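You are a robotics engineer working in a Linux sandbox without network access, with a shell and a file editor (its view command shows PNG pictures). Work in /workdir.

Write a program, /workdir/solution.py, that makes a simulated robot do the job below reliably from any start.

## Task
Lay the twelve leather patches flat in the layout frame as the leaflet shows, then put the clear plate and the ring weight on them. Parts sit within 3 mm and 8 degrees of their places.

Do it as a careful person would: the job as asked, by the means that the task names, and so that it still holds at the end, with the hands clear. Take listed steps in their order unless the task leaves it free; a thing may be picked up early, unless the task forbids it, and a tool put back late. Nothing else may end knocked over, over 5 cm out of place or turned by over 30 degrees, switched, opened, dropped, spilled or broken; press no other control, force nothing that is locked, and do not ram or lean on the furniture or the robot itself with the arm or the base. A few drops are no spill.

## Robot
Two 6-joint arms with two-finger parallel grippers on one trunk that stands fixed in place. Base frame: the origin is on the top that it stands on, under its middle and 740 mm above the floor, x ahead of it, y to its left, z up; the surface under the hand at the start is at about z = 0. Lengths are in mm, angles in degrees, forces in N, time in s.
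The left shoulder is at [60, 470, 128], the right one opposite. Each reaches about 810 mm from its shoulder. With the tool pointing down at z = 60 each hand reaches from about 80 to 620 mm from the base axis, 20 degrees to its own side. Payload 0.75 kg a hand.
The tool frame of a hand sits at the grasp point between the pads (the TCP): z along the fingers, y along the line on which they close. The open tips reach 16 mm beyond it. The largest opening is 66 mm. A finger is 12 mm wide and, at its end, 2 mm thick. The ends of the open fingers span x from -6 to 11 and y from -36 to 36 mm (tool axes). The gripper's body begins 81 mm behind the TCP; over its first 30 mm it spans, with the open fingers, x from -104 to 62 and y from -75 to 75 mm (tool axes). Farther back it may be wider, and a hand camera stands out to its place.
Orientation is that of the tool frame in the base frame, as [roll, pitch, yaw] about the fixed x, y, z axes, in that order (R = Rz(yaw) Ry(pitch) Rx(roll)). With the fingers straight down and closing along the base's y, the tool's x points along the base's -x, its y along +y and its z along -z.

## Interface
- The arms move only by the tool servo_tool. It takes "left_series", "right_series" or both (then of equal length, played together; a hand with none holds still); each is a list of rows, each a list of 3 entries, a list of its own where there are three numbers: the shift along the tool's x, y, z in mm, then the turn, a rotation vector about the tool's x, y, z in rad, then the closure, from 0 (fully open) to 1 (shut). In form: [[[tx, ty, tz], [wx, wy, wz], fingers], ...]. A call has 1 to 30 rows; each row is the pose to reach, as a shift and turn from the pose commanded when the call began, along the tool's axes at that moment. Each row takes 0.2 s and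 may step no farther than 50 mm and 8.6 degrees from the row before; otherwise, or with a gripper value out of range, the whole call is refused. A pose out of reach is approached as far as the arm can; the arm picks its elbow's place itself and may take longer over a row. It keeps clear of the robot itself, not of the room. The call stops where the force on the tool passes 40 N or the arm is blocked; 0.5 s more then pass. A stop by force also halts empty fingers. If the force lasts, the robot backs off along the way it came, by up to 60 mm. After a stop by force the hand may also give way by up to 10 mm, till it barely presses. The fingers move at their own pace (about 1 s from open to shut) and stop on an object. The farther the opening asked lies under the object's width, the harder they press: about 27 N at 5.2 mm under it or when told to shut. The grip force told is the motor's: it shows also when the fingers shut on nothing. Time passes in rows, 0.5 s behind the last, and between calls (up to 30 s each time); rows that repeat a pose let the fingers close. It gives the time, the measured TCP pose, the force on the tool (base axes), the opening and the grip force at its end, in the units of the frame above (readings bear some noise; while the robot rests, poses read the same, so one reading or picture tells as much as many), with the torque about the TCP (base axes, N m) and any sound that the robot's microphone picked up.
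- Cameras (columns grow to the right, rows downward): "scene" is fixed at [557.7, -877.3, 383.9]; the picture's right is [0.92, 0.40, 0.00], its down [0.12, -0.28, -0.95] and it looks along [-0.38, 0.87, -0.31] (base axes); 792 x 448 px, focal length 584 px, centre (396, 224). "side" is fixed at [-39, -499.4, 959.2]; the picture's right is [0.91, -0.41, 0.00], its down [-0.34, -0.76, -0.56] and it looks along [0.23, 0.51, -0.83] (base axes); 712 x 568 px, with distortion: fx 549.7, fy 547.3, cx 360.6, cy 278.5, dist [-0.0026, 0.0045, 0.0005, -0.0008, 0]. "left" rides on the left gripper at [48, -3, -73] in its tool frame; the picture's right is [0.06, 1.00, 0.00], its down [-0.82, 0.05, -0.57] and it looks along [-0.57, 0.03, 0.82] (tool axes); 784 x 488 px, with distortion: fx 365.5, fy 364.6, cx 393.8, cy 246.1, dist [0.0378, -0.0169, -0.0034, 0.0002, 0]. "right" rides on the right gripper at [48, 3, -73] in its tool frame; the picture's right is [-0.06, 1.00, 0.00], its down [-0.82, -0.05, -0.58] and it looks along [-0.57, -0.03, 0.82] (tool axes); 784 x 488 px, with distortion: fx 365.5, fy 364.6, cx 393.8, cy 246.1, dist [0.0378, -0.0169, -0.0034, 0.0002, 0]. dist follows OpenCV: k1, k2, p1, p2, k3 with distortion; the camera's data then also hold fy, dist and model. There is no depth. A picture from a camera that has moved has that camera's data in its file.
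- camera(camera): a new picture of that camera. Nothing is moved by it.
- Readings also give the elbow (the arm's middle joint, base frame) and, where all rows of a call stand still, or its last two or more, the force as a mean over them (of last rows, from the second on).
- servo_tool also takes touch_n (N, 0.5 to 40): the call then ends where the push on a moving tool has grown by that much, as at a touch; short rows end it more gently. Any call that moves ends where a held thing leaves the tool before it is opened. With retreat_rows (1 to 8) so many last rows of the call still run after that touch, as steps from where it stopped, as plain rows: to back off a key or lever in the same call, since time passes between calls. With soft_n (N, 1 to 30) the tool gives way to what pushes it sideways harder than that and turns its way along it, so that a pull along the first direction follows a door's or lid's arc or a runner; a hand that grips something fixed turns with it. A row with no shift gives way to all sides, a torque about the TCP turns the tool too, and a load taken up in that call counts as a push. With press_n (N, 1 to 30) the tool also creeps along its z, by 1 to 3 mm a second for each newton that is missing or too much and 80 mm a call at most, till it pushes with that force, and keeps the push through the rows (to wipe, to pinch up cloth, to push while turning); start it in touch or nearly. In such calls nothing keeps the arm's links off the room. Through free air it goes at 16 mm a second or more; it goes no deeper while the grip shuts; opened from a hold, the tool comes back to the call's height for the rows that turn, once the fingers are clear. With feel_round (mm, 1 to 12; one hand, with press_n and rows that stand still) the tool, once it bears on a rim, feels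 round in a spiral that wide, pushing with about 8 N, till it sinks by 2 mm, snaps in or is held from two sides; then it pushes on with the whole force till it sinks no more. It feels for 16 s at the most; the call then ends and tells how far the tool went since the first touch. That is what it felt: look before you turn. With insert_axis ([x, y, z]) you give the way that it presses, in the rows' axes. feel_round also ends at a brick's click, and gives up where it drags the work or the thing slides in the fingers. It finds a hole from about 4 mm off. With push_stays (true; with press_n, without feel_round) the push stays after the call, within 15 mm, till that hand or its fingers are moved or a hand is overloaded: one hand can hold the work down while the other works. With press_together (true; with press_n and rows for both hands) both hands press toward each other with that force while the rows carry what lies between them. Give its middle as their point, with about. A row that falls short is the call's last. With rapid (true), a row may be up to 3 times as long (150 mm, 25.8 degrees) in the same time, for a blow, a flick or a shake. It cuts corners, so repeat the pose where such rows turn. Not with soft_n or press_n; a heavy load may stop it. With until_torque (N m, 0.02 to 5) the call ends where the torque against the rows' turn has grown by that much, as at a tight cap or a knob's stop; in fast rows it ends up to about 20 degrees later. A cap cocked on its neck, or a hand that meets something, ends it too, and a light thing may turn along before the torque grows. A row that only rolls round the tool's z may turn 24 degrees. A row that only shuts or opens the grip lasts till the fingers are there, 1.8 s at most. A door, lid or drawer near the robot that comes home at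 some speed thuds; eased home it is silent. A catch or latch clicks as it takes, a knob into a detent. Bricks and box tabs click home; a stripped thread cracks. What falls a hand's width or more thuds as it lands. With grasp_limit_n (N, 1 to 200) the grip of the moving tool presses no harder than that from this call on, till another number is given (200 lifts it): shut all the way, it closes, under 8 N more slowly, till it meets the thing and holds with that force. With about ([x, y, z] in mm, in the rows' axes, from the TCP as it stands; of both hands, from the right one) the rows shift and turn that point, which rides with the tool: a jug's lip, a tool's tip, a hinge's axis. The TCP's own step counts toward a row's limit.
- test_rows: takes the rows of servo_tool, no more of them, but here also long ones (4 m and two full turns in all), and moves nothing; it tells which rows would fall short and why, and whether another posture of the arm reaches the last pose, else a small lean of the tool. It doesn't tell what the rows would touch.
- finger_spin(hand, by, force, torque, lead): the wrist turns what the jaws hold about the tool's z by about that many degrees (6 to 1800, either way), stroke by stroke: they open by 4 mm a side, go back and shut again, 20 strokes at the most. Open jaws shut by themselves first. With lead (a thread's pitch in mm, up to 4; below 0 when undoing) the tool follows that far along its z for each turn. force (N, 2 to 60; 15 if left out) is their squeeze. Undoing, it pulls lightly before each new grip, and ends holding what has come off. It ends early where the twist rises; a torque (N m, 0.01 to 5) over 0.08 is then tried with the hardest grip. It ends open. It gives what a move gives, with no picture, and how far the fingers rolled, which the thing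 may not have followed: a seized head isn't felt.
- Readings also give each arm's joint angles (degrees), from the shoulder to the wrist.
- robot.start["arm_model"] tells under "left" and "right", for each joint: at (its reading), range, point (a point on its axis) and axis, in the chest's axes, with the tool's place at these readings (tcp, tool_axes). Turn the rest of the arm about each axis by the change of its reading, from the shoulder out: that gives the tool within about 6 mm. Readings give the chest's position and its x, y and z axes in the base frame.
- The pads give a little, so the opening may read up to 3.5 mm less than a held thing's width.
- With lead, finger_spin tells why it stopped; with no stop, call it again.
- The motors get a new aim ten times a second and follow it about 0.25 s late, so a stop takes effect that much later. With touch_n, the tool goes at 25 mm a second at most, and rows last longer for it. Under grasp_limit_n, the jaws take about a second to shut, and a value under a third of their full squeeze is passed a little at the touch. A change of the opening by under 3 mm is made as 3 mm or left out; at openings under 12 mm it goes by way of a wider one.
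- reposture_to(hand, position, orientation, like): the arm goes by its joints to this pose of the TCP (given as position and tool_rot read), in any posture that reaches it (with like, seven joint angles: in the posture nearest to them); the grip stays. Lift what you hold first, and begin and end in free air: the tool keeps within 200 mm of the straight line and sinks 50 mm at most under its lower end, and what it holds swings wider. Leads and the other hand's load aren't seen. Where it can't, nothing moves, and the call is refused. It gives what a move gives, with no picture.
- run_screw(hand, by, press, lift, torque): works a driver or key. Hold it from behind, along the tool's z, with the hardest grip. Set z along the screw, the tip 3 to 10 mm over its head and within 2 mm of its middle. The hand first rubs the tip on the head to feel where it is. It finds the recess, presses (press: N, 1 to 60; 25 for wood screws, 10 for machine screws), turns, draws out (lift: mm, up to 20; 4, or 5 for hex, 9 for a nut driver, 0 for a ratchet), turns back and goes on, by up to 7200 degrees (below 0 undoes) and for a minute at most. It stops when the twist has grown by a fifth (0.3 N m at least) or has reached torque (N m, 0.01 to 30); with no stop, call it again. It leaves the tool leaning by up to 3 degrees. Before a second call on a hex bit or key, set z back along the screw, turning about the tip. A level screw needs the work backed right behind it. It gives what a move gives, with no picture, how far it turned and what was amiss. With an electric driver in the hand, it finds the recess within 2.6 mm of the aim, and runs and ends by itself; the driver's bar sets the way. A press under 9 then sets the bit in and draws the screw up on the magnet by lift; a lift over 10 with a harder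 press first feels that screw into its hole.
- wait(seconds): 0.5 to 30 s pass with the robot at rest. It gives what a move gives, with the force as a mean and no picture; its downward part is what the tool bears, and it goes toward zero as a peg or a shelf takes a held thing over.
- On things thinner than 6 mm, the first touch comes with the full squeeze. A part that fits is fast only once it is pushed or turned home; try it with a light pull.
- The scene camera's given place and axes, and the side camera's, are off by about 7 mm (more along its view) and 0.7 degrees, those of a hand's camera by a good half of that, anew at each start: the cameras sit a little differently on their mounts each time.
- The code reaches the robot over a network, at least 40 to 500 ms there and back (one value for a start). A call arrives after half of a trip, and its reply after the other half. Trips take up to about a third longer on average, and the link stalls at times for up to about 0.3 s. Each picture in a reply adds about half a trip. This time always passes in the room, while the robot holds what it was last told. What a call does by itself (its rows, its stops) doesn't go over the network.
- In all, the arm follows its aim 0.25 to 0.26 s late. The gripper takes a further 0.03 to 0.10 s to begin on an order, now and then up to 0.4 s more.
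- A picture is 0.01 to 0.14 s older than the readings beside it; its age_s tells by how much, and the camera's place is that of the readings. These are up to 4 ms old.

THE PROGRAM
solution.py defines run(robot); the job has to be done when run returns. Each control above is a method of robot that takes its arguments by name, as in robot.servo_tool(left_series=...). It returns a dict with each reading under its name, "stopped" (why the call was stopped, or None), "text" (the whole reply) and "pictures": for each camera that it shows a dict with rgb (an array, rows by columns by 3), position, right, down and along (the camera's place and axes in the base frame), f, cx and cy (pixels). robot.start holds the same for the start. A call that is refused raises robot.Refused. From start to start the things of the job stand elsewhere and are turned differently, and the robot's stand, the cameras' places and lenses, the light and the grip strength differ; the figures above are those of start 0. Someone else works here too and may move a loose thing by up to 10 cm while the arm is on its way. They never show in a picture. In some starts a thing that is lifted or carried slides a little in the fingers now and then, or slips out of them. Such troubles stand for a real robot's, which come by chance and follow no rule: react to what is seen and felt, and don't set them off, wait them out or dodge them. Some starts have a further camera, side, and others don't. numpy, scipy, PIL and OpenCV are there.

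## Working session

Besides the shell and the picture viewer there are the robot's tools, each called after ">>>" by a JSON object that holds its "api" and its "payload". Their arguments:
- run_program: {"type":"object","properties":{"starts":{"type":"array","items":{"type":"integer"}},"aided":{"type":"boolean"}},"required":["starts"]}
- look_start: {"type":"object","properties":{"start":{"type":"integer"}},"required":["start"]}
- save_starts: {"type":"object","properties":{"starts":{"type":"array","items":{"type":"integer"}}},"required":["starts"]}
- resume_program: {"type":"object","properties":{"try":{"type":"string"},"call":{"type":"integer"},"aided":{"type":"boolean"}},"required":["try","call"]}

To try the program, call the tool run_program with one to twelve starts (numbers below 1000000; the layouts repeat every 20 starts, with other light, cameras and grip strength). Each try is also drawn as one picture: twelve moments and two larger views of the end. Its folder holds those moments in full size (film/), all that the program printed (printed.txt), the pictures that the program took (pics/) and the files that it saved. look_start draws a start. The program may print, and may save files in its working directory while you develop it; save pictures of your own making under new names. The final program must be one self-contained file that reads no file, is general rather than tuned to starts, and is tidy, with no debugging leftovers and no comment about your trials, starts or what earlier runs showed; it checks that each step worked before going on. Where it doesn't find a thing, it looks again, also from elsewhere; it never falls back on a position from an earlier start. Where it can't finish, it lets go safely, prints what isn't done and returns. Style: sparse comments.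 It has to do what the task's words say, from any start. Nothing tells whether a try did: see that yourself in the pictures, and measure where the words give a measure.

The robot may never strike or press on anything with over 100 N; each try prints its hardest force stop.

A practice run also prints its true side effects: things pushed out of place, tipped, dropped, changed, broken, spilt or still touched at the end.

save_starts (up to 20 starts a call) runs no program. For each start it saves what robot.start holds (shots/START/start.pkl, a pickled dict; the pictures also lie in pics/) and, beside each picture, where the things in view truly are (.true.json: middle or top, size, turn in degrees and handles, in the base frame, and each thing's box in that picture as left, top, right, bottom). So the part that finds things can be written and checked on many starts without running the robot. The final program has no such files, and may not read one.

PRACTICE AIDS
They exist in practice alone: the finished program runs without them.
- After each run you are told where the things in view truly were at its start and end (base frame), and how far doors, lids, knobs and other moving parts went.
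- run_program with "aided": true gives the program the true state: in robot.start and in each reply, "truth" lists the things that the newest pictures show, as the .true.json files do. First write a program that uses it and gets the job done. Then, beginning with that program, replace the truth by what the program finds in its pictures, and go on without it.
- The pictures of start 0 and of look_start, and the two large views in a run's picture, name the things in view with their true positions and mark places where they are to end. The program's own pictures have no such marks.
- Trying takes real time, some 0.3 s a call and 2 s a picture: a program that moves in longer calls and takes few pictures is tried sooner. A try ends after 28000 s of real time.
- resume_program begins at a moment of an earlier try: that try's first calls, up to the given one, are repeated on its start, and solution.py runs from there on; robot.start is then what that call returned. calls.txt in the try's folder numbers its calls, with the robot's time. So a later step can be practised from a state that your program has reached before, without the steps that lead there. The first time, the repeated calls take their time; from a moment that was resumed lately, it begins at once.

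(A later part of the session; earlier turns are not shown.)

```bash
cd /workdir && cat src/00_head.py src/05_hand.py src/10_things.py
```

```text
"""Lay twelve leather patches in the layout frame, then put on the clear plate and the ring weight.

Poses are 4x4 matrices in the base frame, lengths are in mm and angles in degrees. A "shift" is six
numbers: a move, and a turn about the thing's own origin. The hand cameras find every thing by its
edges, and each sighting also calibrates the arm that made it.
"""
from contextlib import suppress
from copy import copy

import cv2
import numpy as np
from numpy.linalg import inv, norm
from scipy.spatial.transform import Rotation

RAD = np.pi / 180


class Trouble(Exception):
    """A step did not work."""


class Unseen(Trouble):
    """The fingers do not hold their load as they should."""


class Missing(Trouble):
    """There is nothing left to try."""


def turn(vector):
    return cv2.Rodrigues(np.asarray(vector, float) * RAD)[0]


def turn_of(R):
    return Rotation.from_matrix(R).as_rotvec() / RAD


def pose(p=(0, 0, 0), R=np.eye(3)):
    T = np.eye(4)
    T[:3, :3], T[:3, 3] = R, p
    return T


def level(p, yaw):
    return pose(p, turn([0, 0, yaw]))


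def yaw_of(T):
    return np.arctan2(T[1, 0], T[0, 0]) / RAD


def tilt_of(T):
    return np.arccos(np.clip(T[2, 2], -1, 1)) / RAD


def carry(T, points):
    return np.asarray(points) @ T[:3, :3].T + T[:3, 3]


def shifted(T, shift):
    return pose(T[:3, 3] + shift[:3], turn(shift[3:]) @ T[:3, :3])


def shift_between(A, B):
    return np.r_[B[:3, 3] - A[:3, 3], turn_of(B[:3, :3] @ A[:3, :3].T)]


def raised(T, dz):
    return pose([0, 0, dz]) @ T


def unit(v):
    return v / norm(v, axis=-1, keepdims=True)


def spread(move, height, tilt, yaw):
    return np.diag(np.square([move, move, height, tilt, tilt, yaw], dtype=float))


def footprint(T, corners):
    return corners @ T[:2, :2].T + T[:2, 3]


# ---------------------------------------------------------------- the hand

DOWN = np.diag([-1., 1., -1.])
TIPS = np.array([3.8, 0, 16.])
FULL_OPENING = 66.


def hand_pose(point, yaw=0., pitch=0., beyond=0.):
    """The tool pointing down with its fingertips at the point, or so far beyond it. Pitch leans the wrist back."""
    return pose(point, turn([0, 0, yaw]) @ turn([0, -pitch, 0]) @ DOWN) @ pose([0, 0, beyond] - TIPS)


def finger_corners(opening):
    """Per finger, in the tool frame: up its outer edge, the tip's three corners, up its inner edge."""
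    shape = np.array([[14.69, 14.91, -14], [8.81, 1.44, 16], [8.81, 0, 16], [-1.26, 0, 16], [-12.02, 2.95, -14]])
    return [(shape + [0, opening / 2, 0]) * [1, side, 1] for side in (1, -1)]


def tip_corners(T, opening):
    return carry(T, np.vstack([finger[1:4] for finger in finger_corners(opening)]))


class Grip:
    """A way to hold a thing: the tool's pose in the thing's frame, the width held and the play round it."""

    def __init__(self, cost, tool, width, play):
        self.cost, self.tool, self.width, self.play = cost, tool, width, min(play, FULL_OPENING - width)


# ---------------------------------------------------------------- the things, as edge models

class Outline:
    """Edge points of a thing, each with the foot of the wall under it and that wall's facing.

    brighter is 1 or -1 where the side that the wall faces is known to be the brighter or darker one.
    clear marks edges of clear plastic, which show by their tint alone.
    """

    def __init__(self, rows):
        rows = np.concatenate(rows)
        self.top, self.foot, self.along, self.facing = (rows[:, i:i + 3] for i in (0, 3, 6, 9))
        self.brighter, self.clear = rows[:, 12], rows[:, 13] > 0


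def wall(a, b, top, foot, gap=3., skip=3., slope=0., brighter=0, clear=False):
    """Outline rows of a straight wall from a to b that faces to the right of that way."""
    a, b = np.asarray(a, float), np.asarray(b, float)
    length, along = norm(b - a), unit(b - a)
    facing = np.array([along[1], -along[0]])
    steps = np.linspace(skip, length - skip, max(2, int((length - 2 * skip) / gap) + 1))
    return np.array([[*p, top, *(p + slope * facing), foot, *along, 0, *facing, 0, brighter, clear]
                     for p in a + steps[:, None] * along])


def circle(radius, count, centre=(0, 0)):
    angles = np.arange(count) * 2 * np.pi / count
    return centre + radius * np.c_[np.cos(angles), np.sin(angles)]


def hoop(radius, z, count=20, outward=1):
    """Outline rows of a round edge."""
    return np.array([[*p, z, *p, z, -y, x, 0, x, y, 0, 0, 0] for p, (x, y) in zip(circle(radius, count), circle(outward, count))])


def sides(corners):
    return list(zip(corners, np.roll(corners, -1, axis=0)))


def box(x0, x1, y0, y1):
    return np.array([[x0, y0], [x1, y0], [x1, y1], [x0, y1]], float)


def inset(corners, by):
    """The counter-clockwise polygon with each side moved inward by its own amount."""
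    normals = np.array([unit(b - a)[::-1] * [-1, 1] for a, b in sides(corners)])
    offsets = (normals * corners).sum(1) + by
    return np.array([np.linalg.solve(normals[[i - 1, i]], offsets[[i - 1, i]]) for i in range(len(corners))])


def room_inside(polygon, points):
    """How far each point lies inside a counter-clockwise convex polygon; below 0 when outside."""
    return np.min([(points - a) @ (unit(b - a)[::-1] * [-1, 1]) for a, b in sides(polygon)], 0)


class Thing:
    """pose is where it was last seen, lost whether it has to be looked for, rest its place once laid in the frame.

    A part is carried lift above its seat, and lined up with its lowest point poise above it, offset by aim.
    """
    colour, heavy = None, False
    smear, faint, probes, least_share, sure = 2., .1, 28, .5, .7
    pose = rest = slot = None
    aim = np.eye(4)
    lost, misfits = True, 0

    def outline(self, eye):
        return self.edges

    def hull(self):
        return np.array([[*c, z] for c in self.corners for z in (0, self.height)])

    def blocks(self):
        return [(self.corners, self.height)]

    def fits(self, seen):
        return seen is not None and seen.agree > .62 and seen.share > self.least_share


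# The frame's x runs from its FRONT label to its back, its y to the left.
FRAME_HALF = (85., 125.)
WELL_HALF = (68., 106.2)
RIM_Z, FLOOR_Z = 18.4, 16.
RIB_TOP, RIB_SLOPE = .62, .51
PATCH_THICK = 4.5
BOARD_Z, PEDESTAL_Z, PEDESTAL_RADIUS = 9., 17., 13.
LONG_RIBS = [(45.73, 60.26), (4.28, -7.36), (-58.28, -48.82)]
CROSS_RIBS = [[(-20.94, -32.05), (17.70, 29.60)], [(-25.40, -11.08), (33.05, 25.73)],
              [(-23.89, -33.11), (23.82, 7.54)], [(-27.80, -15.94), (21.57, 31.59)]]
CROSS_SPANS = [(55, 105), (0, 55), (-55, 0), (-105, -55)]
COLOURS = [("black", "grey", "brown"), ("red", "black", "grey"), ("brown", "red", "black"), ("black", "grey", "red")]
RIB_GAP, RIM_GAP, PATCH_BEVEL = 1.8, 2.9, .5
PIN_Y, PIN_TOP = 115.8, 37.
PLATE_THICK, BAR_Z = 5.5, 21.
POST_RADIUS, POST_TOP = 9., 60.
POST_HEAD = [(POST_RADIUS, 57.), (5.9, POST_TOP)]
RING_RADIUS, BORE_RADIUS, RING_HEIGHT, RING_BEVEL = 27., 10.1, 32., 2.


def cell_corners(column, row):
    """Rib middles and rim faces round a cell, counter-clockwise, and which of its sides are ribs."""
    def line(a, b):
        return np.cross([*a, 1.], [*b, 1.])
    x, y = WELL_HALF
    lengthwise = [line((-70, a), (70, b)) for a, b in [(y, y), *LONG_RIBS, (-y, -y)]]
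    y0, y1 = CROSS_SPANS[column]
    crosswise = [line((a, y0), (b, y1)) for a, b in [(-x, -x), *CROSS_RIBS[column], (x, x)]]
    lines = [lengthwise[column + 1], crosswise[row + 1], lengthwise[column], crosswise[row]]
    corners = np.array([np.cross(lines[i - 1], lines[i]) for i in range(4)])
    return corners[:, :2] / corners[:, 2:], np.array([column < 3, row < 2, column > 0, row > 0])


class Patch(Thing):
    """Its origin is the middle of its underside."""
    height, usual_z, yaws, likely = PATCH_THICK, BOARD_Z, range(0, 360, 6), 1.3
    lift, poise, squeeze, sure = 39., 4.4, 12, .82

    def __init__(self, column, row):
        shade = COLOURS[column][row]
        self.name = "%s patch of column %d" % (shade, column + 1)
        self.colour = "neutral" if shade in ("black", "grey") else shade
        cell, self.ribbed = cell_corners(column, row)
        self.cell = inset(cell, RIB_TOP * self.ribbed)
        corners = inset(cell, np.where(self.ribbed, RIB_GAP, RIM_GAP))
        moments = cv2.moments(corners.astype(np.float32))
        middle = np.array([moments["m10"], moments["m01"]]) / moments["m00"]
        self.corners, self.seats = corners - middle, [pose([*middle, FLOOR_Z])]
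        self.edges = Outline([wall(a, b, self.height - PATCH_BEVEL, 0, gap=2.5) for a, b in sides(self.corners)])
        to_rim = sum(unit(b - a)[::-1] * [1, -1] * (not rib) for (a, b), rib in zip(sides(cell), self.ribbed))
        self.aim = pose([*.3 * to_rim, 0])
        self.grips = [grip for edge in (2, 3) for grip in self.grips_at(edge)]

    def grips_at(self, edge):
        """Grips with one pad flat on this edge and the other on the edge opposite."""
        (a, b), (c, d) = sides(self.corners)[edge], sides(self.corners)[edge - 2]
        near, far = unit(b - a)[::-1] * [1, -1], unit(d - c)[::-1] * [1, -1]
        wedge = np.arccos(-near @ far) / RAD
        ends = np.array([near * (a @ near), -near * (c @ far) / (-near @ far)])
        width = norm(ends[0] - ends[1]) + 5 * np.tan(wedge * RAD)
        for sign in (1, -1):
            yaw = np.arctan2(-sign * near[0], sign * near[1]) / RAD
            cost = wedge + 4 * max(width - 56, 0) + abs(yaw) / 8
            for pitch, play, extra in ((0, 14, 0), (0, 4, 20), (16, 14, 70)):
                yield Grip(cost + extra, hand_pose([*ends.mean(0), -.8], yaw, pitch), width, play)

    def room(self, rest):
        return room_inside(self.cell, footprint(rest, self.corners))

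    def lies_well(self, rest):
        return self.room(rest).min() > -.55 and norm((rest - self.seats[0])[:2, 3]) < 2.2


class Frame(Thing):
    name = "layout frame"
    height, usual_z, yaws, likely = RIM_Z, 0., range(-45, 46, 3), .5
    probes, least_share = 180, .05
    corners = box(-FRAME_HALF[0], FRAME_HALF[0], -FRAME_HALF[1], FRAME_HALF[1])

    def __init__(self, patches):
        self.patches = patches
        self.rim = [wall(a, b, RIM_Z, RIM_Z, gap=4) for a, b in sides(self.corners)]
        self.rim += [wall(a, b, RIM_Z, RIM_Z, skip=2) for a, b in sides(box(-82.6, -70.5, -30, 30))]
        self.empty = [[wall(b, a, RIM_Z, FLOOR_Z, skip=5, slope=RIB_SLOPE * rib, brighter=int(rib))
                       for (a, b), rib in zip(sides(p.cell), p.ribbed)] for p in patches]
        self.filled = [[wall(b, a, RIM_Z, RIM_Z, brighter=-1) for (a, b), rib in zip(sides(p.cell), p.ribbed) if not rib]
                       for p in patches]

    def outline(self, eye):
        """The rim and the walls of the cells, as far as no patch lies against them."""
        rows = list(self.rim)
        for patch, empty, filled in zip(self.patches, self.empty, self.filled):
            rows += empty if patch.rest is None else filled
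        return Outline(rows)

    def blocks(self):
        return super().blocks() + [(circle(8, 8, (0, y)), PIN_TOP) for y in (-PIN_Y, PIN_Y)]


def round_grips(z, width, pitch_cost, yaw_cost):
    return [Grip(pitch_cost * pitch + yaw_cost * abs(np.sin(yaw * RAD)), hand_pose([0, 0, z], yaw, pitch, 14), width, 24)
            for yaw in range(0, 360, 15) for pitch in (0, 8, 16, 24, 30)]


class Plate(Thing):
    """Its origin is the middle of its underside, its y runs through the two holes. It is held by its post."""
    name, heavy = "clear plate", True
    height, usual_z = PLATE_THICK, BAR_Z
    smear, faint, least_share = 4., .13, .25
    lift, poise, squeeze = 36., 21., 200
    corners = box(-70, 70, -125, 125)
    seats = [level([0, 0, FLOOR_Z + PATCH_THICK], yaw) for yaw in (0, 180)]

    def __init__(self):
        rows = [wall(a, b, self.height, 0, gap=5, brighter=-1, clear=True) for a, b in sides(self.corners)]
        self.edges = Outline(rows + [hoop(radius, z) for radius, z in POST_HEAD])
        self.grips = round_grips(45, 2 * POST_RADIUS, 1.5, 30)

    def hull(self):
        return np.array([[*p, z] for p in circle(POST_RADIUS, 12) for z in (self.height, POST_TOP)])

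    def blocks(self):
        return super().blocks() + [(circle(POST_RADIUS, 8), POST_TOP)]

    def lies_well(self, rest):
        holes = carry(rest, [[0, -PIN_Y, 0], [0, PIN_Y, 0]])
        return abs(abs(holes) - [0, PIN_Y, FLOOR_Z + PATCH_THICK]).max() < 2.5 and tilt_of(rest) < 2


class Ring(Thing):
    """Its seats are given from the plate."""
    name, colour, heavy = "ring weight", "blue", True
    height, usual_z, yaws, likely = RING_HEIGHT, BOARD_Z / 2, (0,), .9
    least_share = .3
    lift, poise, squeeze = 66., 60., 200
    corners = circle(RING_RADIUS, 16)
    seats = [level([0, 0, PLATE_THICK], yaw) for yaw in range(0, 360, 15)]

    def __init__(self):
        self.grips = round_grips(19, 2 * RING_RADIUS, 1, 0)

    def outline(self, eye):
        """The bore, and the far half of the rim."""
        rim = hoop(RING_RADIUS, self.height - RING_BEVEL, 48)
        return Outline([rim[((eye - rim[:, :3]) * rim[:, 9:12]).sum(1) < 0], hoop(BORE_RADIUS, self.height, outward=-1)])

    def lies_well(self, rest):
        return norm(rest[:2, 3]) < 4 and abs(rest[2, 3] - FLOOR_Z - PATCH_THICK - PLATE_THICK) < 4
```

```bash
cd /workdir && cat src/20_vision.py
```

```text
# ---------------------------------------------------------------- pictures

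# Colours as (log red/green, log blue/green), less the same for the wood of the table.
SHADES = {"wood": (0, .02), "rim": (.11, -.17), "neutral": (-.16, .29), "brown": (.23, -.07),
          "red": (.7, .2), "rib": (.7, .52), "blue": (-.5, .5)}


def chroma(rgb):
    logs = np.log(rgb + .02)
    return logs[..., ::2] - logs[..., 1:2]


def tint(rgb):
    """A grey picture in which the clear plate is a little brighter than what lies behind it."""
    return chroma(rgb) @ np.float32([[-2.3] * 3, [.35] * 3])


def sample(image, px):
    px = px.astype(np.float32)
    return cv2.remap(image, px[..., 0], px[..., 1], cv2.INTER_LINEAR, borderMode=cv2.BORDER_REPLICATE)


class View:
    """A picture of a hand camera. free marks the pixels that neither the fingers nor their load hide."""

    def __init__(self, picture, arm):
        self.arm = arm
        self.focal = np.array([picture["f"], picture.get("fy", picture["f"])])
        self.centre = np.array([picture["cx"], picture["cy"]])
        self.dist = picture.get("dist", np.zeros(5))
        self.rgb = cv2.GaussianBlur(picture["rgb"].astype(np.float32) / 255, (0, 0), .7)
        self.free = np.zeros(self.rgb.shape[:2], np.uint8)
        self.free[4:-4, 4:-4] = 1
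        for outer, *tip, inner in finger_corners(arm.opening + 1):
            out = [0, np.sign(outer[1]), 0]
            far = [outer + np.multiply(out, 30) + [6, 0, -15], outer + np.multiply(out, 70) + [6, 0, -15]]
            rim = self.pixels(carry(inv(arm.mount), [*far[::-1], outer, *tip, inner]))
            rim = np.vstack([rim, rim[-1] + 3 * (rim[-1] - rim[-2])])
            self.hide(np.vstack([rim, [rim[0, 0], rim[-1, 1]]]))
        self.bright = np.percentile(self.rgb[::4, ::4, 1][self.free[::4, ::4] > 0], 80)
        self.rgb /= self.bright

    @property
    def camera(self):
        return self.arm.camera

    def pixels(self, points):
        xy = np.clip(points[..., :2] / np.maximum(points[..., 2:], 1), -1.5, 1.5)
        x, y = xy[..., 0], xy[..., 1]
        k1, k2, p1, p2, k3 = self.dist
        r = x * x + y * y
        radial = 1 + r * (k1 + r * (k2 + r * k3))
        bent = [x * radial + 2 * p1 * x * y + p2 * (r + 2 * x * x), y * radial + p1 * (r + 2 * y * y) + 2 * p2 * x * y]
        return np.stack(bent, -1) * self.focal + self.centre

    def project(self, points):
        return self.pixels(carry(inv(self.camera), points))

    def hide(self, polygon, margin=4):
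        polygon = [polygon.round().astype(np.int32)]
        cv2.fillPoly(self.free, polygon, 0)
        cv2.polylines(self.free, polygon, True, 0, 2 * margin + 1)

    def without(self, thing, T):
        view = copy(self)
        view.free = self.free.copy()
        view.hide(cv2.convexHull(self.project(carry(T, thing.hull())).astype(np.float32))[:, 0])
        return view

    def shows(self, px):
        return cv2.remap(self.free, *np.moveaxis(np.atleast_2d(px.T).T.astype(np.float32)[None], -1, 0),
                         cv2.INTER_NEAREST)[0] > 0

    def wood(self):
        return np.median(chroma(self.rgb[::4, ::4][self.free[::4, ::4] > 0]), 0)

    def shade(self, rgb, name):
        """How surely each colour is of the named shade rather than any other, from 0 to 1."""
        tone = chroma(rgb) - self.arm.wood
        far = {k: norm(tone - np.float32(v), axis=-1) for k, v in SHADES.items()}
        own = far.pop(name)
        return np.clip(.5 + (np.min(list(far.values()), 0) - own) / .12, 0, 1)

    def profiles(self, px, normal, reach, smear):
        """Colours across each edge point, in half pixels, averaged along the edge."""
        steps = np.arange(-reach, reach + .1, .5)
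        across = px[:, None] + steps[:, None] * normal[:, None]
        slides = np.linspace(-smear, smear, 2 * int(smear / 1.5) + 1)
        return sum(sample(self.rgb, across + s * (normal[:, ::-1] * [1, -1])[:, None]) for s in slides) / len(slides)


class Sighting:
    """info: how well each direction of the pose was seen; pull: how the picture still pulls against the guess.

    share is the part of the thing's edges that was in view, agree the part of those that the picture bore out.
    """

    def __init__(self, T, info, pull, agree, share):
        self.pose, self.info, self.pull, self.agree, self.share = T, info, pull, agree, share


def edge_candidates(view, thing, T, reach):
    """For each visible edge point: its pixel, normal and place, and the edges near it with their merits.

    Where a wall is in view, an edge in the picture may be its foot or its top, so it counts as either.
    """
    eye = carry(inv(T), view.camera[:3, 3])
    edges = thing.outline(eye)
    wall_seen = ((eye - edges.foot) * edges.facing).sum(1) > 0
    points = carry(T, np.where(wall_seen[:, None], edges.foot, edges.top))
    px, top = view.project(points), view.project(carry(T, edges.top))
    normal = unit((view.project(points + edges.along @ T[:3, :3].T) - px)[:, ::-1] * [1, -1] + 1e-9)
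    outward = view.project(points + edges.facing @ T[:3, :3].T) - px
    normal *= np.where((outward * normal).sum(1) < 0, -1, 1)[:, None]
    keep = view.shows(px) & view.shows(top)
    if keep.sum() < 20:
        return None
    px, top, normal, points, brighter, clear = (a[keep] for a in (px, top, normal, points, edges.brighter, edges.clear))
    crease = np.clip(((px - top) * normal).sum(1), 0, 20)[:, None]
    span = reach + int(crease.max()) + 4
    colours = view.profiles(px, normal, span, thing.smear)
    rise = np.gradient(np.where(clear[:, None, None], tint(colours), colours), axis=1) * 2
    strength = np.sqrt(norm(rise, axis=2))
    before, after = np.roll(strength, 1, 1), np.roll(strength, -1, 1)
    place = np.arange(-span, span + .1, .5) + .25 * (before - after) / np.minimum(before + after - 2 * strength, -1e-6)
    strength *= np.where(rise[..., 1] * brighter[:, None] < 0, .2, 1)
    peaks = np.minimum(strength, np.where(clear, .27, 9)[:, None]) * (strength >= before) * (strength > after)
    own = .25 + .75 * view.shade(colours, thing.colour) if thing.colour else np.ones_like(peaks)

    def beside(values, by):
        columns = np.arange(values.shape[1]) + np.round(2 * by).astype(int)
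        return np.take_along_axis(values, np.clip(columns + np.zeros((len(px), 1), int), 0, values.shape[1] - 1), 1)

    as_foot = peaks * beside(own, -crease - 2.5), beside(strength, -crease)
    as_top = peaks * beside(own, np.array(-2.5)) * .9 * (crease > 1) * (brighter[:, None] == 0), beside(strength, crease)
    offsets = np.hstack([place, place + crease])
    clarity = np.hstack([as_foot[0], as_top[0]]) * (abs(offsets) <= reach)
    merit = clarity * (1 + .5 * np.minimum(np.hstack([as_foot[1], as_top[1]]) / (clarity + 1e-6), 1))
    order = np.argsort(-merit, 1)[:, :8]
    return px, normal, points, keep.mean(), *(np.take_along_axis(a, order, 1) for a in (offsets, merit, clarity))


def track(view, thing, guess, doubt, reaches=(12, 4, 3)):
    """Fit the thing's edges to the picture, starting from a guess with the covariance doubt."""
    shift, prior = np.zeros(6), inv(doubt)
    for reach in reaches:
        T = shifted(guess, shift)
        found = edge_candidates(view, thing, T, reach)
        if found is None:
            return None
        px, normal, points, share, offsets, merit, clarity = found
        moves = [np.broadcast_to(axis, points.shape) for axis in np.eye(3)]
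        moves += [np.cross(axis * RAD, points - T[:3, 3]) for axis in np.eye(3)]
        J = np.stack([((view.project(points + .1 * m) - px) * normal).sum(1) * 10 for m in moves], 1)
        step, rows = np.zeros(6), np.arange(len(px))
        for width in np.geomspace(reach, max(reach / 5, .7), 7):
            best = np.argmax(merit * np.exp(-.5 * ((offsets - (J @ step)[:, None]) / (width + .7)) ** 2), 1)
            seen, clear = offsets[rows, best], np.clip((clarity[rows, best] - thing.faint) / .06, 0, 1)
            weight = clear / (1 + ((seen - J @ step) / width) ** 2) ** 2 / max(1, width / 2) ** 2
            info = J.T @ (J * weight[:, None])
            step = np.linalg.solve(info + prior, J.T @ (weight * seen) - prior @ shift)
        good = clear * (abs(seen - J @ step) < np.maximum(1, .4 * view.focal[0] / norm(points - view.camera[:3, 3], axis=1)))
        shift = shift_between(guess, shifted(T, step))
    result = Sighting(shifted(guess, shift), info, prior @ shift, good.mean(), share)
    result.debug = (px + normal * np.clip(seen, -9, 9)[:, None], good, seen - J @ step, clarity[rows, best], points, normal)
    return result


def best_fit(view, thing, guess, *trials):
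    """Track with ever looser doubts and wider reaches, till the picture bears the thing out well."""
    best = None
    for doubt, reaches in trials:
        seen = track(view, thing, guess, doubt, reaches)
        if thing.fits(seen) and (best is None or seen.agree > best.agree + .1):
            best = seen
        if best and best.agree > .82:
            break
    return best


def search(view, thing, z, centre, radius, scales, keep=6):
    """The likeliest level poses of a thing with its foot at height z, from a top-down copy of the picture."""
    reach = int(norm(thing.corners, axis=1).max() * max(scales) / 2) + 5
    count = int(radius / 2)
    axis = np.arange(-2 * (count + reach), 2 * (count + reach) + 1.)
    ground = np.stack(np.meshgrid(axis + centre[0], axis + centre[1], [z + thing.height], indexing="ij"), -1)[:, :, 0]
    px = view.project(ground).astype(np.float32)
    flat = sample(cv2.GaussianBlur(view.rgb, (0, 0), .8), px)
    free = cv2.remap(view.free, px[..., 0], px[..., 1], cv2.INTER_NEAREST)[::2, ::2] > 0
    dx, dy = (cv2.Sobel(flat, -1, *order) / 8 for order in ((0, 1), (1, 0)))
    layers = []
    for angle in np.arange(8) * np.pi / 8:
        c, s = np.float32(np.cos(angle)), np.float32(np.sin(angle))
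        across = np.maximum(norm(dx * c + dy * s, axis=2) - norm(dy * c - dx * s, axis=2), 0)
        across = cv2.GaussianBlur(cv2.dilate(np.sqrt(np.minimum(across / .04, 1)), np.ones((3, 3))), (0, 0), 1.2)
        layers.append(np.where(free, across[::2, ::2], np.float32(.35)))
    edges = thing.outline(carry(inv(pose([*centre, z])), view.camera[:3, 3]))
    pick = np.flatnonzero(abs(edges.top[:, 2] - thing.height) < 3)[::max(1, len(edges.top) // thing.probes)]
    spots, facing = edges.top[pick, :2], np.arctan2(edges.facing[pick, 1], edges.facing[pick, 0])
    if thing.colour:
        shade = np.where(free, view.shade(flat[::2, ::2], thing.colour), .5).astype(np.float32)
        layers += [shade, -shade / 2]
        outward = edges.facing[pick, :2]
        spots = np.vstack([spots, spots - 3 * outward, spots + 5 * outward])
    size = 2 * count + 1
    best, which, trials = np.full((size, size), -9, np.float32), np.zeros((size, size), int), []
    for scale in scales:
        for yaw in thing.yaws:
            kinds = np.round((facing + yaw * RAD) * 8 / np.pi).astype(int) % 8
            kinds = np.r_[kinds, np.repeat([8, 9], len(kinds))]
            total = np.zeros((size, size), np.float32)
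            for (i, j), kind in zip(np.round(spots @ turn([0, 0, yaw])[:2, :2].T * scale / 2).astype(int) + reach, kinds):
                total += layers[kind][i:i + size, j:j + size]
            total /= len(facing)
            which[total > best] = len(trials)
            best = np.maximum(best, total)
            trials.append((scale, yaw))
    found, eye = [], view.camera[:3, 3]
    for _ in range(keep):
        i, j = np.unravel_index(best.argmax(), best.shape)
        scale, yaw = trials[which[i, j]]
        top = eye + ([centre[0] + 2 * (i - count), centre[1] + 2 * (j - count), z + thing.height] - eye) / scale
        if best[i, j] > thing.likely:
            found.append(level(top - [0, 0, thing.height], yaw))
        best[max(i - 4, 0):i + 5, max(j - 4, 0):j + 5] = -9
    return found


def search_plate(view, plate, centre, radius, keep=4):
    """The likeliest level poses of the plate: the head of its post is a bright disc, its outline a step in tint."""
    grey = np.where(view.free > 0, tint(cv2.GaussianBlur(view.rgb, (0, 0), .8))[..., 0], np.float32(np.nan))
    axis, head = np.arange(-radius, radius + 1., 2), POST_HEAD[0][1]
    spots = np.stack(np.meshgrid(axis + centre[0], axis + centre[1], [plate.usual_z + head]), -1)[:, :, 0]
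    inner, outer = (np.sort([sample(grey, view.project(spots + [*p, 0])) for p in circle(r, 10)], 0) for r in (5, 14))
    discs = np.nan_to_num(inner[1] - outer[-2] + 0 * inner[-1])
    rim, facing = plate.edges.top[plate.edges.clear], plate.edges.facing[plate.edges.clear]
    eye, found = view.camera[:3, 3], []
    for _ in range(keep):
        i, j = np.unravel_index(discs.argmax(), discs.shape)
        if discs[i, j] < .07:
            break
        discs[max(i - 8, 0):i + 9, max(j - 8, 0):j + 9] = 0
        ray = (spots[i, j] - eye) / (spots[i, j, 2] - eye[2])
        trials = [level(eye + ray * (z + head - eye[2]) - [0, 0, head], yaw)
                  for z in (0, 7, 14, 21, 27) for yaw in range(0, 180, 2)]
        inside, outside = (sample(grey, view.project(np.array([carry(T, rim + by * facing) for T in trials])))
                           for by in (-4, 4))
        scores = np.nan_to_num(np.exp(-((inside - outside - .13) / .09) ** 2) - .3).mean(1)
        found.append(trials[scores.argmax()])
    return found


def find_mount(picture, arm):
    """The camera's true place on the hand, from the outline of the open fingers."""
    view = View(picture, arm)
    view.rgb = np.log(view.rgb.mean(2) + .1)
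    points, along = [], []
    for (e, d, a, b, c), side in zip(finger_corners(arm.opening), (1, -1)):
        for p, q in ((e, d), (a, b), (b, c)):
            points += [p + (q - p) * f for f in np.linspace(.12, .88, 12)]
            along += [unit(q - p) * side] * 12
    points, along = np.array(points), np.array(along)

    def outline(shift):
        T = inv(shifted(arm.mount, shift))
        px = view.pixels(carry(T, points))
        return px, unit((view.pixels(carry(T, points + along)) - px)[:, ::-1] * [-1, 1])

    def contrast(shift):
        px, normal = outline(shift)
        outside, inside = sample(view.rgb, np.array([px + 5 * normal, px - 5 * normal]))
        return np.clip(outside - inside, 0, .5).mean()

    axis = np.arange(-14, 14.1, 2)
    shift = max((np.r_[x, y, z, 0, 0, 0] for x in axis for y in axis for z in axis), key=contrast)
    view.rgb, prior = np.exp(view.rgb), inv(spread(5, 5, .3, .3))
    for reach in (10, 6, 4, 3, 3):
        px, normal = outline(shift)
        J = np.stack([((outline(shift + .01 * e)[0] - px) * normal).sum(1) * 100 for e in np.eye(6)], 1)
        grey = view.profiles(px, normal, reach + 1, 2)
        rise, rows = grey[:, 2:] - grey[:, :-2], np.arange(len(px))
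        best = np.argmax(rise[:, 1:-1], 1) + 1
        a, b, c = (rise[rows, best + i] for i in (-1, 0, 1))
        seen = (best - 1) / 2 - reach + np.clip(.25 * (a - c) / np.minimum(a - 2 * b + c, -1e-6), -.5, .5)
        step = np.zeros(6)
        for width in np.geomspace(reach, reach / 6, 5):
            weight = 4 / (1 + ((seen - J @ step) / width) ** 2) ** 2
            step = np.linalg.solve(J.T @ (J * weight[:, None]) + prior, J.T @ (weight * seen) - prior @ shift)
        shift = shift + step
    return shifted(arm.mount, shift)
```

```bash
cd /workdir && cat src/30_arm.py
```

```text
# ---------------------------------------------------------------- the arms

SHOULDER = np.array([60., 470., 128.])
UPPER_ARM, FOREARM, HAND = np.array([59.55, 0, 300.]), 300., 199.8
UPPER_LEAN = np.arctan2(UPPER_ARM[0], UPPER_ARM[2])
STRAIGHT = UPPER_LEAN / RAD
TOOL_AXES = np.array([[0, 0, 1.], [0, 1, 0], [-1, 0, 0]])
BACK_ROOM = 103.
# An arm's errors: six joint offsets, six ways to flex, a shift of the camera, a move of the shoulder.
ARM_DOUBT = np.r_[[2.] * 6, [.9] * 6, [.35] * 3, [.15] * 3, [.8] * 3]


def forward(q, side):
    """The tool's pose at six joint angles; side is 1 for the left arm and -1 for the right one."""
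    R = turn([0, 0, -side * q[0]]) @ turn([0, q[1], 0])
    elbow = SHOULDER * [1, side, 1] + R @ UPPER_ARM
    R = R @ turn([0, q[2] - 90, 0])
    wrist = elbow + R[:, 0] * FOREARM
    R = R @ turn([-side * q[3], 0, 0]) @ turn([0, q[4], 0]) @ turn([-side * q[5], 0, 0])
    return pose(wrist + R[:, 0] * HAND, R @ TOOL_AXES)


def backward(T, side):
    wrist = T[:3, 3] - T[:3, 2] * HAND - SHOULDER * [1, side, 1]
    upper, out = norm(UPPER_ARM), norm(wrist[:2])
    bend = np.arccos(np.clip((wrist @ wrist - upper ** 2 - FOREARM ** 2) / (2 * upper * FOREARM), -1, 1))
    swing = np.arctan2(wrist[1], wrist[0]) / RAD
    lift = np.arctan2(out, wrist[2]) - np.arctan2(FOREARM * np.sin(bend), upper + FOREARM * np.cos(bend))
    M = (turn([0, 0, swing]) @ turn([0, (lift + bend) / RAD - 90, 0])).T @ T[:3, :3] @ TOOL_AXES.T
    rest = [lift - UPPER_LEAN, bend + UPPER_LEAN, -side * np.arctan2(M[1, 0], -M[2, 0]),
            np.arccos(np.clip(M[0, 0], -1, 1)), -side * np.arctan2(M[0, 1], M[0, 2])]
    return np.r_[-side * swing, np.array(rest) / RAD]


def joint_error(q, errors):
    upper, fore = np.sin(q[1] * RAD + UPPER_LEAN), np.sin((q[1] + q[2]) * RAD)
    hand = forward(np.r_[0, q[1:]], 1)[0, 2]
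    flex = errors[6:12] * [upper, fore, hand, fore, hand, hand]
    return errors[:6] + [0, flex[:3].sum(), flex[3:5].sum(), 0, flex[5], 0]


def true_tool(q, side, errors):
    return pose(errors[18:21]) @ forward(q + joint_error(q, errors), side)


def lever(q):
    return norm(UPPER_ARM) * np.sin(q[1] * RAD + UPPER_LEAN) + FOREARM * np.sin((q[1] + q[2]) * RAD)


class Joints:
    """How far the aim has to lead each joint: by its sag, and by its play in the way that it turns."""

    def __init__(self):
        self.ways = np.zeros(6)
        self.learnt = np.zeros((6, 2))
        self.P = np.tile(np.diag([.5, .1]) ** 2, (6, 1, 1))

    def lead(self, q, ways):
        play = np.array([.15, .3 + .0018 * lever(q), .4, .08, .22, .13])
        sag = np.array([0, .0025 * lever(q), .4, 0, 0, 0])
        return ways * np.maximum(play + self.learnt[:, 1], 0) + self.learnt[:, 0] - sag

    def unsettle(self, by):
        self.P += np.diag([.04 + by, .015 + by / 4]) ** 2

    def learn(self, miss):
        for j in np.flatnonzero(abs(self.ways) > .9):
            h = np.array([1, self.ways[j]])
            gain = self.P[j] @ h / (h @ self.P[j] @ h + .16 ** 2)
            self.learnt[j] = np.clip(self.learnt[j] + gain * miss[j], [-3, -.5], [3, 1])
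            self.P[j] -= np.outer(gain, h @ self.P[j])


class Estimate:
    """A Kalman filter over the errors of both arms and the poses of the things."""

    def __init__(self, things):
        self.things = things
        size = len(ARM_DOUBT)
        self.errors = np.zeros(2 * size)
        self.arm_slots = {1: slice(0, size), -1: slice(size, 2 * size)}
        for i, thing in enumerate(things):
            thing.slot = slice(2 * size + 6 * i, 2 * size + 6 * i + 6)
        self.P = np.diag(np.r_[ARM_DOUBT, ARM_DOUBT, np.ones(6 * len(things))] ** 2)

    def put(self, thing, T, doubt):
        thing.pose, thing.rest, thing.lost = T, None, False
        self.P[thing.slot], self.P[:, thing.slot] = 0, 0
        self.P[thing.slot, thing.slot] = doubt

    def loosen(self, thing, doubt):
        self.P[thing.slot, thing.slot] += doubt

    def effect(self, arm, point):
        """How each error of the arm shifts a point that rides with its camera."""
        H, errors, here = np.zeros((6, len(self.P))), arm.errors, pose(point)
        local = inv(arm.camera) @ here
        for i, step in enumerate(np.eye(len(errors)) * .01):
            H[:, arm.slot.start + i] = shift_between(here, arm.camera_with(errors + step) @ local) * 100
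        return H

    def expect(self, arm, thing):
        H = -self.effect(arm, thing.pose[:3, 3])
        H[:, thing.slot] = np.eye(6)
        return H, H @ self.P @ H.T + arm.unmodelled

    def tension(self, arm, thing, seen):
        H, S = self.expect(arm, thing)
        give = inv(np.eye(6) + seen.info @ S)
        return H, S, give, give @ (seen.pull + seen.info @ shift_between(thing.pose, seen.pose))

    def surprises(self, arm, thing, seen):
        _, S, _, force = self.tension(arm, thing, seen)
        return force @ S @ force > 30

    def learn(self, arm, thing, seen):
        H, _, give, force = self.tension(arm, thing, seen)
        gain = self.P @ H.T
        step = gain @ force
        self.P -= gain @ give @ seen.info @ gain.T
        self.P = (self.P + self.P.T) / 2
        self.P[arm.slot, arm.slot] += np.diag((ARM_DOUBT * .012) ** 2)
        self.errors += step[:len(self.errors)]
        for other in self.things:
            if other.pose is not None:
                other.pose = shifted(other.pose, step[other.slot])

    def reload(self, arm):
        """A change of load bends the arm anew."""
        self.P[arm.slot, arm.slot] += np.diag(np.r_[[0] * 6, [.4] * 6, [0] * 9] ** 2)


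def camera_pose(picture):
    axes = np.array([picture[k] for k in ("right", "down", "along")]).T
    return pose(picture["position"], Rotation.from_matrix(axes).as_matrix())


class Arm:
    """One arm. Its poses are true ones: the readings, corrected by the estimate of its errors.

    load is the thing in its fingers, and hold the pose of that thing in the tool frame.
    """

    def __init__(self, robot, name, estimate):
        self.robot, self.name, self.estimate = robot, name, estimate
        self.side = 1 if name == "left" else -1
        self.slot = estimate.arm_slots[self.side]
        self.read(robot.start)
        picture = robot.start["pictures"][name]
        self.mount = self.given_mount = inv(forward(self.q, self.side)) @ camera_pose(picture)
        self.wood = np.zeros(2, np.float32)
        self.unmodelled = spread(.3, .3, .1, .1)
        self.aim, self.closure, self.joints = self.q.copy(), 0., Joints()
        self.load = self.hold = self.held_opening = self.known = None

    def read(self, reply):
        R = Rotation.from_euler("xyz", reply[self.name + "_tool_rot"], degrees=True).as_matrix()
        self.q = backward(pose(reply[self.name + "_position"], R), self.side)
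        self.opening = reply[self.name + "_gripper_width"]
        self.elbow = reply[self.name + "_joint angles"][3]

    @property
    def errors(self):
        return self.estimate.errors[self.slot]

    @property
    def tool(self):
        return true_tool(self.q, self.side, self.errors)

    def camera_with(self, errors):
        return true_tool(self.q, self.side, errors) @ shifted(self.mount, errors[12:18])

    @property
    def camera(self):
        key = self.errors.tobytes(), self.mount.tobytes(), self.q.tobytes()
        if self.known is None or self.known[0] != key:
            self.known = key, self.camera_with(self.errors)
        return self.known[1]

    def joints_for(self, T):
        true = q = backward(pose(-self.errors[18:21]) @ T, self.side)
        for _ in range(3):
            q = true - joint_error(q, self.errors)
        return q

    def strain(self, T, lift=0., bend=36.):
        """How awkward it is to hold the tool at T and up to lift above it; infinite where it is out of reach."""
        for q in (self.joints_for(raised(T, lift)), self.joints_for(T)):
            if not (q[2] > bend and 12 < q[4] < 120 and abs(q[3]) < 80 and abs(q[5]) < 166):
                return np.inf
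        return abs(q[5]) / 40 + abs(q[3]) / 4 + max(50 - q[2], 0) / 3

    def lowest(self, T):
        """The height of the lowest point of the fingers and their load, with the tool at T."""
        points = [tip_corners(T, self.opening)]
        if self.load:
            points.append(carry(T @ self.hold, np.c_[self.load.corners, np.zeros(len(self.load.corners))]))
        return np.vstack(points)[:, 2].min()

    def at_height(self, T, z):
        return raised(T, z - self.lowest(T))

    def within_reach(self, T):
        inward = -unit(np.r_[T[:2, 3] - SHOULDER[:2] * [1, self.side], 0])
        while self.joints_for(T)[2] < 40:
            T = pose(5 * inward) @ T
        return T

    def off_the_wall(self, T):
        """T, leaned as far as needed to keep the upper arm from swinging out behind the shoulder."""
        outward = unit(np.r_[T[:2, 3] - SHOULDER[:2] * [1, self.side], 0])
        for _ in range(60):
            swing, lift = self.joints_for(T)[:2] * RAD
            if (20 - UPPER_ARM[2] * np.sin(lift)) * np.sin(swing) + 30 * np.cos(swing) < BACK_ROOM:
                break
            T = shifted(T, np.r_[0, 0, 0, np.cross([0, 0, .5], outward)])
        return T

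    def send(self, aims, **options):
        origin = inv(forward(self.aim, self.side))
        rows = [origin @ forward(q, self.side) for q in aims]
        rows = [[T[:3, 3].tolist(), (turn_of(T[:3, :3]) * RAD).tolist(), self.closure] for T in rows]
        reply = self.robot.servo_tool(**{self.name + "_series": rows}, **options)
        self.read(reply)
        self.aim = aims[-1]
        if reply["stopped"]:
            self.aim = self.q.copy()
            self.joints.unsettle(1.)
            raise Trouble("%s arm: %s" % (self.name, reply["stopped"]))

    def follow(self, path, ways=None, touching=False):
        """Run through joint angles, aiming beyond them by the play and the sag of the joints."""
        ways, last, aims = self.joints.ways if ways is None else ways, self.q, [self.aim]
        self.joints.unsettle(.012 * abs(path[-1] - self.q)[:5].max())
        for q in path:
            ways = np.clip(ways + (q - last) / .05, -1, 1)
            aim, last = q + self.joints.lead(q, ways), q
            gap = shift_between(forward(aims[-1], self.side), forward(aim, self.side))
            parts = int(max(norm(gap[:3]) / 45, norm(gap[3:]) / 8)) + 1
            aims += list(np.linspace(aims[-1], aim, parts + 1)[1:])
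        for i in range(1, len(aims), 30):
            self.send(aims[i:i + 30])
        self.joints.ways = ways
        if not touching:
            self.joints.learn(last - self.q)

    def go_to(self, q):
        """Set the aim anew, in absolute terms."""
        goal = forward(q, self.side)
        angles = Rotation.from_matrix(goal[:3, :3]).as_euler("xyz", degrees=True)
        self.read(self.robot.reposture_to(hand=self.name, position=goal[:3, 3].tolist(), orientation=angles.tolist()))
        self.aim = q

    def fold(self):
        """Bend a stretched arm. Its elbow gives way in the right direction only while it is lowered briskly."""
        swing, slant, roll = self.q[0], self.q[1] + (self.q[2] - STRAIGHT) / 2, self.q[5]

        def posture(lower, bend):
            lift, elbow = slant + lower - bend / 2, STRAIGHT + bend
            return np.array([swing, lift, elbow, 0, 180 - lift - elbow, roll])

        for attempt in range(10):
            with suppress(Trouble):
                if self.elbow < STRAIGHT + 2:
                    self.send([posture(0, 0)] * min(attempt, 4) + [posture(4, 0), posture(8, 3), posture(9, 8)])
                    self.go_to(posture(8, 8))
                if self.elbow > STRAIGHT + 1:
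                    self.send([posture(4, 12), posture(6, 24), posture(6, 34)])
            if self.elbow > STRAIGHT + 15:
                return
            self.go_to(posture(0, 6))
        raise Trouble("the %s arm stays stretched" % self.name)

    def move(self, *goals, step=28., touching=False):
        """Straight lines through the goals, the wrist rolling by the way that is open to it."""
        path, here, q0 = [], self.tool, self.q
        for goal in goals:
            if np.isinf(self.strain(goal, bend=27)):
                raise Trouble("the %s arm cannot reach %s" % (self.name, goal[:3, 3].round()))
            q1 = self.joints_for(goal)
            lean = np.cross(here[:3, 2], goal[:3, 2])
            lean = lean * np.arcsin(min(norm(lean), 1)) / max(norm(lean), 1e-9) / RAD
            turning = norm(lean) + abs(q1[5] - q0[5] - q1[0] + q0[0]) + abs(q1[3] - q0[3]) / 2
            count = int(max(norm(goal[:3, 3] - here[:3, 3]) / step, turning / 5, abs(q1 - q0).max() / 6)) + 1
            for part in np.arange(1, count + 1) / count:
                q = self.joints_for(self.off_the_wall(shifted(here, np.r_[goal[:3, 3] - here[:3, 3], lean] * part)))
                path.append(np.r_[q[:5], q0[5] + (q1[5] - q0[5]) * part])
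            here, q0 = goal, q1
        self.follow(path, touching=touching)

    def descend(self, goal, slack):
        """Go down to the goal, bearing only lightly on whatever the hand meets there."""
        for beyond in (.5, 2, 3.5):
            self.move(raised(goal, -beyond), step=8., touching=True)
            if self.tool[2, 3] - goal[2, 3] < slack:
                return
        raise Trouble("the %s hand met something on its way down" % self.name)

    def settle(self, goal, across=1., height=1., angle=1., tries=8, point=TIPS):
        """Correct by the readings till a point of the tool is at its place in the goal."""
        for attempt in range(tries + 1):
            miss = shift_between(self.tool @ pose(point), goal @ pose(point))
            if norm(miss[:2]) < across and abs(miss[2]) < height and abs(miss[5]) < angle and norm(miss[3:5]) < 1.2:
                return True
            if attempt == tries:
                return False
            q = self.by_wrist(miss, point)
            rest = shift_between(true_tool(q, self.side, self.errors) @ pose(point), goal @ pose(point))
            if abs(rest[2]) > height or norm(rest[3:5]) > 1:
                q = self.joints_for(goal)
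            self.follow([np.where(abs(q - self.q) < .06, self.q, q)], np.zeros(6))

    def by_wrist(self, miss, point):
        """Joint angles that mend a small miss with the wrist alone, which is finer than the arm."""
        here = self.tool @ pose(point)
        J = [shift_between(here, true_tool(self.q + e, self.side, self.errors) @ pose(point)) for e in np.eye(6)[3:] * .1]
        return self.q + np.r_[0, 0, 0, .1 * np.linalg.solve(np.array(J).T[[0, 1, 5]], miss[[0, 1, 5]])]

    def grip(self, opening, **options):
        self.closure = float(np.clip(1 - opening / FULL_OPENING, 0, 1))
        self.send([self.aim] * 2, **options)

    def look(self):
        picture = self.robot.camera(camera=self.name)["pictures"][self.name]
        self.q = backward(camera_pose(picture) @ inv(self.given_mount), self.side)
        return View(picture, self)

    def set_load(self, thing, hold=None):
        if (thing or self.load).heavy:
            self.joints.unsettle(.4)
            self.estimate.reload(self)
        self.load, self.hold, self.held_opening = thing, hold, self.opening
```

```bash
cd /workdir && cat src/40_table.py
```

```text
# ---------------------------------------------------------------- getting about and finding things

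CARRY_Z, POST_CLEAR_Z = 55., 94.
NARROW, WIDE = (10, 4, 3), (28, 14, 6, 4, 3)
PARK = (250., 390., 140.)
TOUR = [(x, y) for y in (-60, -220, 300, 100, -370, 420) for x in (440, 360, 290, 220, 130)]


class Table:
    """The arms, and what is known of the things on the table."""

    def __init__(self, robot):
        self.robot = robot
        self.patches = [Patch(column, row) for column in range(4) for row in range(3)]
        self.frame, self.plate, self.ring = Frame(self.patches), Plate(), Ring()
        self.parts = [*self.patches, self.plate, self.ring]
        self.estimate = Estimate([self.frame, *self.parts])
        self.arms = [Arm(robot, name, self.estimate) for name in ("right", "left")]
        self.pedestals = []

    def place_of(self, thing):
        if thing.rest is not None:
            return self.frame.pose @ thing.rest
        return None if thing.lost else thing.pose

    def obstacles(self, but=None):
        """The footprint and top height of everything that is known to stand about."""
        blocks = [(circle(PEDESTAL_RADIUS, 8, p), PEDESTAL_Z) for p in self.pedestals]
        for thing in (self.frame, *self.parts):
            T = self.place_of(thing)
            if thing is not but and T is not None:
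                blocks += [(footprint(T, corners), T[2, 3] + top) for corners, top in thing.blocks()]
        return blocks

    def clear_height(self, arm, a, b):
        way = np.linspace(a[:2, 3], b[:2, 3], 30)
        reach = 75 + (norm(arm.load.corners, axis=1).max() if arm.load else 0)
        near = [top for corners, top in self.obstacles() if room_inside(corners, way).max() > -reach]
        return max(CARRY_Z, max(near, default=0) + 13)

    def travel(self, arm, goal):
        """Up, across above all that stands in the way, and down."""
        here = arm.tool
        z = self.clear_height(arm, here, goal)
        if arm.lowest(here) < z - 6:
            arm.move(arm.at_height(here, z), step=14.)
        if arm.lowest(goal) < z - 3:
            arm.move(arm.at_height(goal, z))
        arm.move(goal, step=14. if arm.lowest(goal) < z - 3 else 28.)

    def park(self, arm):
        if arm.tool[1, 3] * arm.side < PARK[1] - 30 or arm.lowest(arm.tool) < CARRY_Z + 30:
            self.travel(arm, hand_pose(np.multiply(PARK, [1, arm.side, 1])))

    def use(self, arm):
        for other in self.arms:
            if other is not arm:
                self.park(other)

    def look(self, arm):
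        """A picture with the arm's load blanked out, once its place in the fingers is measured anew."""
        view = arm.look()
        if not arm.load:
            return view
        seen = best_fit(view, arm.load, arm.tool @ arm.hold, (spread(1, 1, .3, 2), NARROW), (spread(4, 4, 8, 10), WIDE))
        if not seen:
            raise Unseen("the %s is not seen in the hand" % arm.load.name)
        arm.hold = inv(arm.tool) @ seen.pose
        return view.without(arm.load, seen.pose)

    def look_down(self, arm, x, y):
        """A wide view. It is taken from lower down far out on the right, where the tray hangs."""
        self.use(arm)
        self.travel(arm, arm.within_reach(hand_pose([x, y, 105 if x > 340 and y < -120 else 150], 0, -12)))
        return self.look(arm)

    def accept(self, view, thing, seen):
        """Learn from a sighting. Gives the thing's pose as this picture shows it."""
        local = inv(view.camera) @ seen.pose
        self.estimate.learn(view.arm, thing, seen)
        return view.camera @ local

    def sight(self, view, thing):
        """Follow a thing from where it should be; if it is not about there, it is lost."""
        doubt, moved = self.estimate.expect(view.arm, thing)[1], spread(6, 0, 0, 4)
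        upset = moved if thing is self.frame else spread(6, 5, 6, 4)
        seen = best_fit(view, thing, thing.pose, (doubt, NARROW), (doubt + moved, WIDE), (doubt + upset, WIDE))
        if not seen:
            thing.lost = True
            raise Trouble("the %s is not where it was" % thing.name)
        if self.estimate.surprises(view.arm, thing, seen):
            self.estimate.loosen(thing, upset)
        return self.accept(view, thing, seen)

    def detect(self, view, thing, centre, z=None, taken=()):
        """The best sighting of a thing round the centre. Without z it may lie higher or lower, and tilted."""
        doubt, reaches = (spread(8, 8, 4, 4), (12, 6, 4, 3)) if z is None else (spread(3, 2, .5, 4), (6, 3, 3))
        if thing is self.plate:
            guesses = search_plate(view, thing, centre, 180)
        elif z is None:
            guesses = search(view, thing, thing.usual_z, centre, 180, (.92, .96, 1, 1.04, 1.08))
        else:
            guesses = search(view, thing, z, centre, 180, (1,))
        trials = [track(view, thing, T, doubt, reaches) for T in guesses if all(norm(T[:2, 3] - p) > 10 for p in taken)]
        trials = [seen for seen in trials if seen and seen.agree > thing.sure and seen.share > thing.least_share + .15]
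        return max(trials, key=lambda seen: seen.agree - tilt_of(seen.pose) / 100, default=None)

    def adopt(self, view, thing, seen, z=None):
        """Take a thing that was found anew into the estimate."""
        if thing.pose is None or thing is not self.frame or self.estimate.surprises(view.arm, thing, seen):
            T = level([*seen.pose[:2, 3], seen.pose[2, 3] if z is None else z], yaw_of(seen.pose))
            self.estimate.put(thing, T, spread(50, 8, 4, 20) if z is None else spread(50, .2, .05, 20))
        thing.lost = False
        self.accept(view, thing, seen)
        if z is None:
            self.estimate.loosen(thing, spread(1, 2, 2, 1))

    def spot(self, view, thing, centre):
        """Look for a thing anywhere but where other patches are known to lie."""
        others = [self.place_of(p) for p in self.patches if p is not thing and thing in self.patches]
        seen = self.detect(view, thing, centre, taken=[T[:2, 3] for T in others if T is not None])
        if seen:
            self.adopt(view, thing, seen, 0. if thing is self.frame else None)
        return bool(seen)

    def scan(self, view, centre):
        """Tell which patch is on each pedestal in view: the one whose shape matches best."""
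        loose = [p for p in self.patches if p.rest is None and all(arm.load is not p for arm in self.arms)]
        places = [self.place_of(p)[:2, 3] for p in self.patches if p.rest is not None]
        trials = [(self.detect(view, p, centre, PEDESTAL_Z), p) for p in loose]
        for seen, patch in sorted([t for t in trials if t[0]], key=lambda t: -t[0].agree):
            here = seen.pose[:2, 3]
            if seen.agree > .88 and all(norm(here - p) > 20 for p in places):
                places.append(here)
                if patch.lost or norm(here - patch.pose[:2, 3]) > 20:
                    self.adopt(view, patch, seen, PEDESTAL_Z)
                    self.pedestals.append(patch.pose[:2, 3])

    def find(self, thing):
        """Look for a thing round its last place, then all over the table."""
        nearby = [] if thing.pose is None else thing.pose[:2, 3] + [[20, 0], [90, 0], [-50, 0], [20, 90], [20, -90]]
        for x, y in [*nearby, *TOUR]:
            view = self.look_down(self.arms[int(y > 0)], max(x, 110), y)
            if thing in self.patches and abs(y) > 120:
                self.scan(view, (x, y))
            if not thing.lost or self.spot(view, thing, (x, y)):
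                return
        raise Missing("the %s is not to be found" % thing.name)

    def wake(self, arm):
        if arm.elbow < STRAIGHT + 15:
            arm.fold()
        arm.go_to(arm.aim)
        arm.mount = find_mount(self.robot.start["pictures"][arm.name], arm)

    def calibrate(self, arm):
        """Views of the frame from three sides tell how the arm truly stands."""
        for x, y in ((300, 20), (380, 20), (220, 20), (300, 130), (300, -90)):
            view = self.look_down(arm, x, y)
            arm.wood = view.wood()
            if self.spot(view, self.frame, (x, y)):
                break
        else:
            raise Missing("the %s arm does not see the layout frame" % arm.name)
        for place, yaw in (((0, 0, 75), 0), ((0, 110 * arm.side, 90), -50 * arm.side)):
            self.travel(arm, arm.within_reach(hand_pose(carry(self.frame.pose, place), yaw)))
            self.sight(self.look(arm), self.frame)

    def survey(self, arm):
        """Find the parts on this arm's side."""
        y, known = 300 * arm.side + 35, len(self.pedestals)
        for x in (230, 290, 350, 440):
            view = self.look_down(arm, x, y)
            if len(self.pedestals) < known + len(self.patches) / 2:
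                self.scan(view, (x, y))
            for thing in (self.plate, self.ring):
                if thing.lost and x > 300:
                    self.spot(view, thing, (x, y))
```

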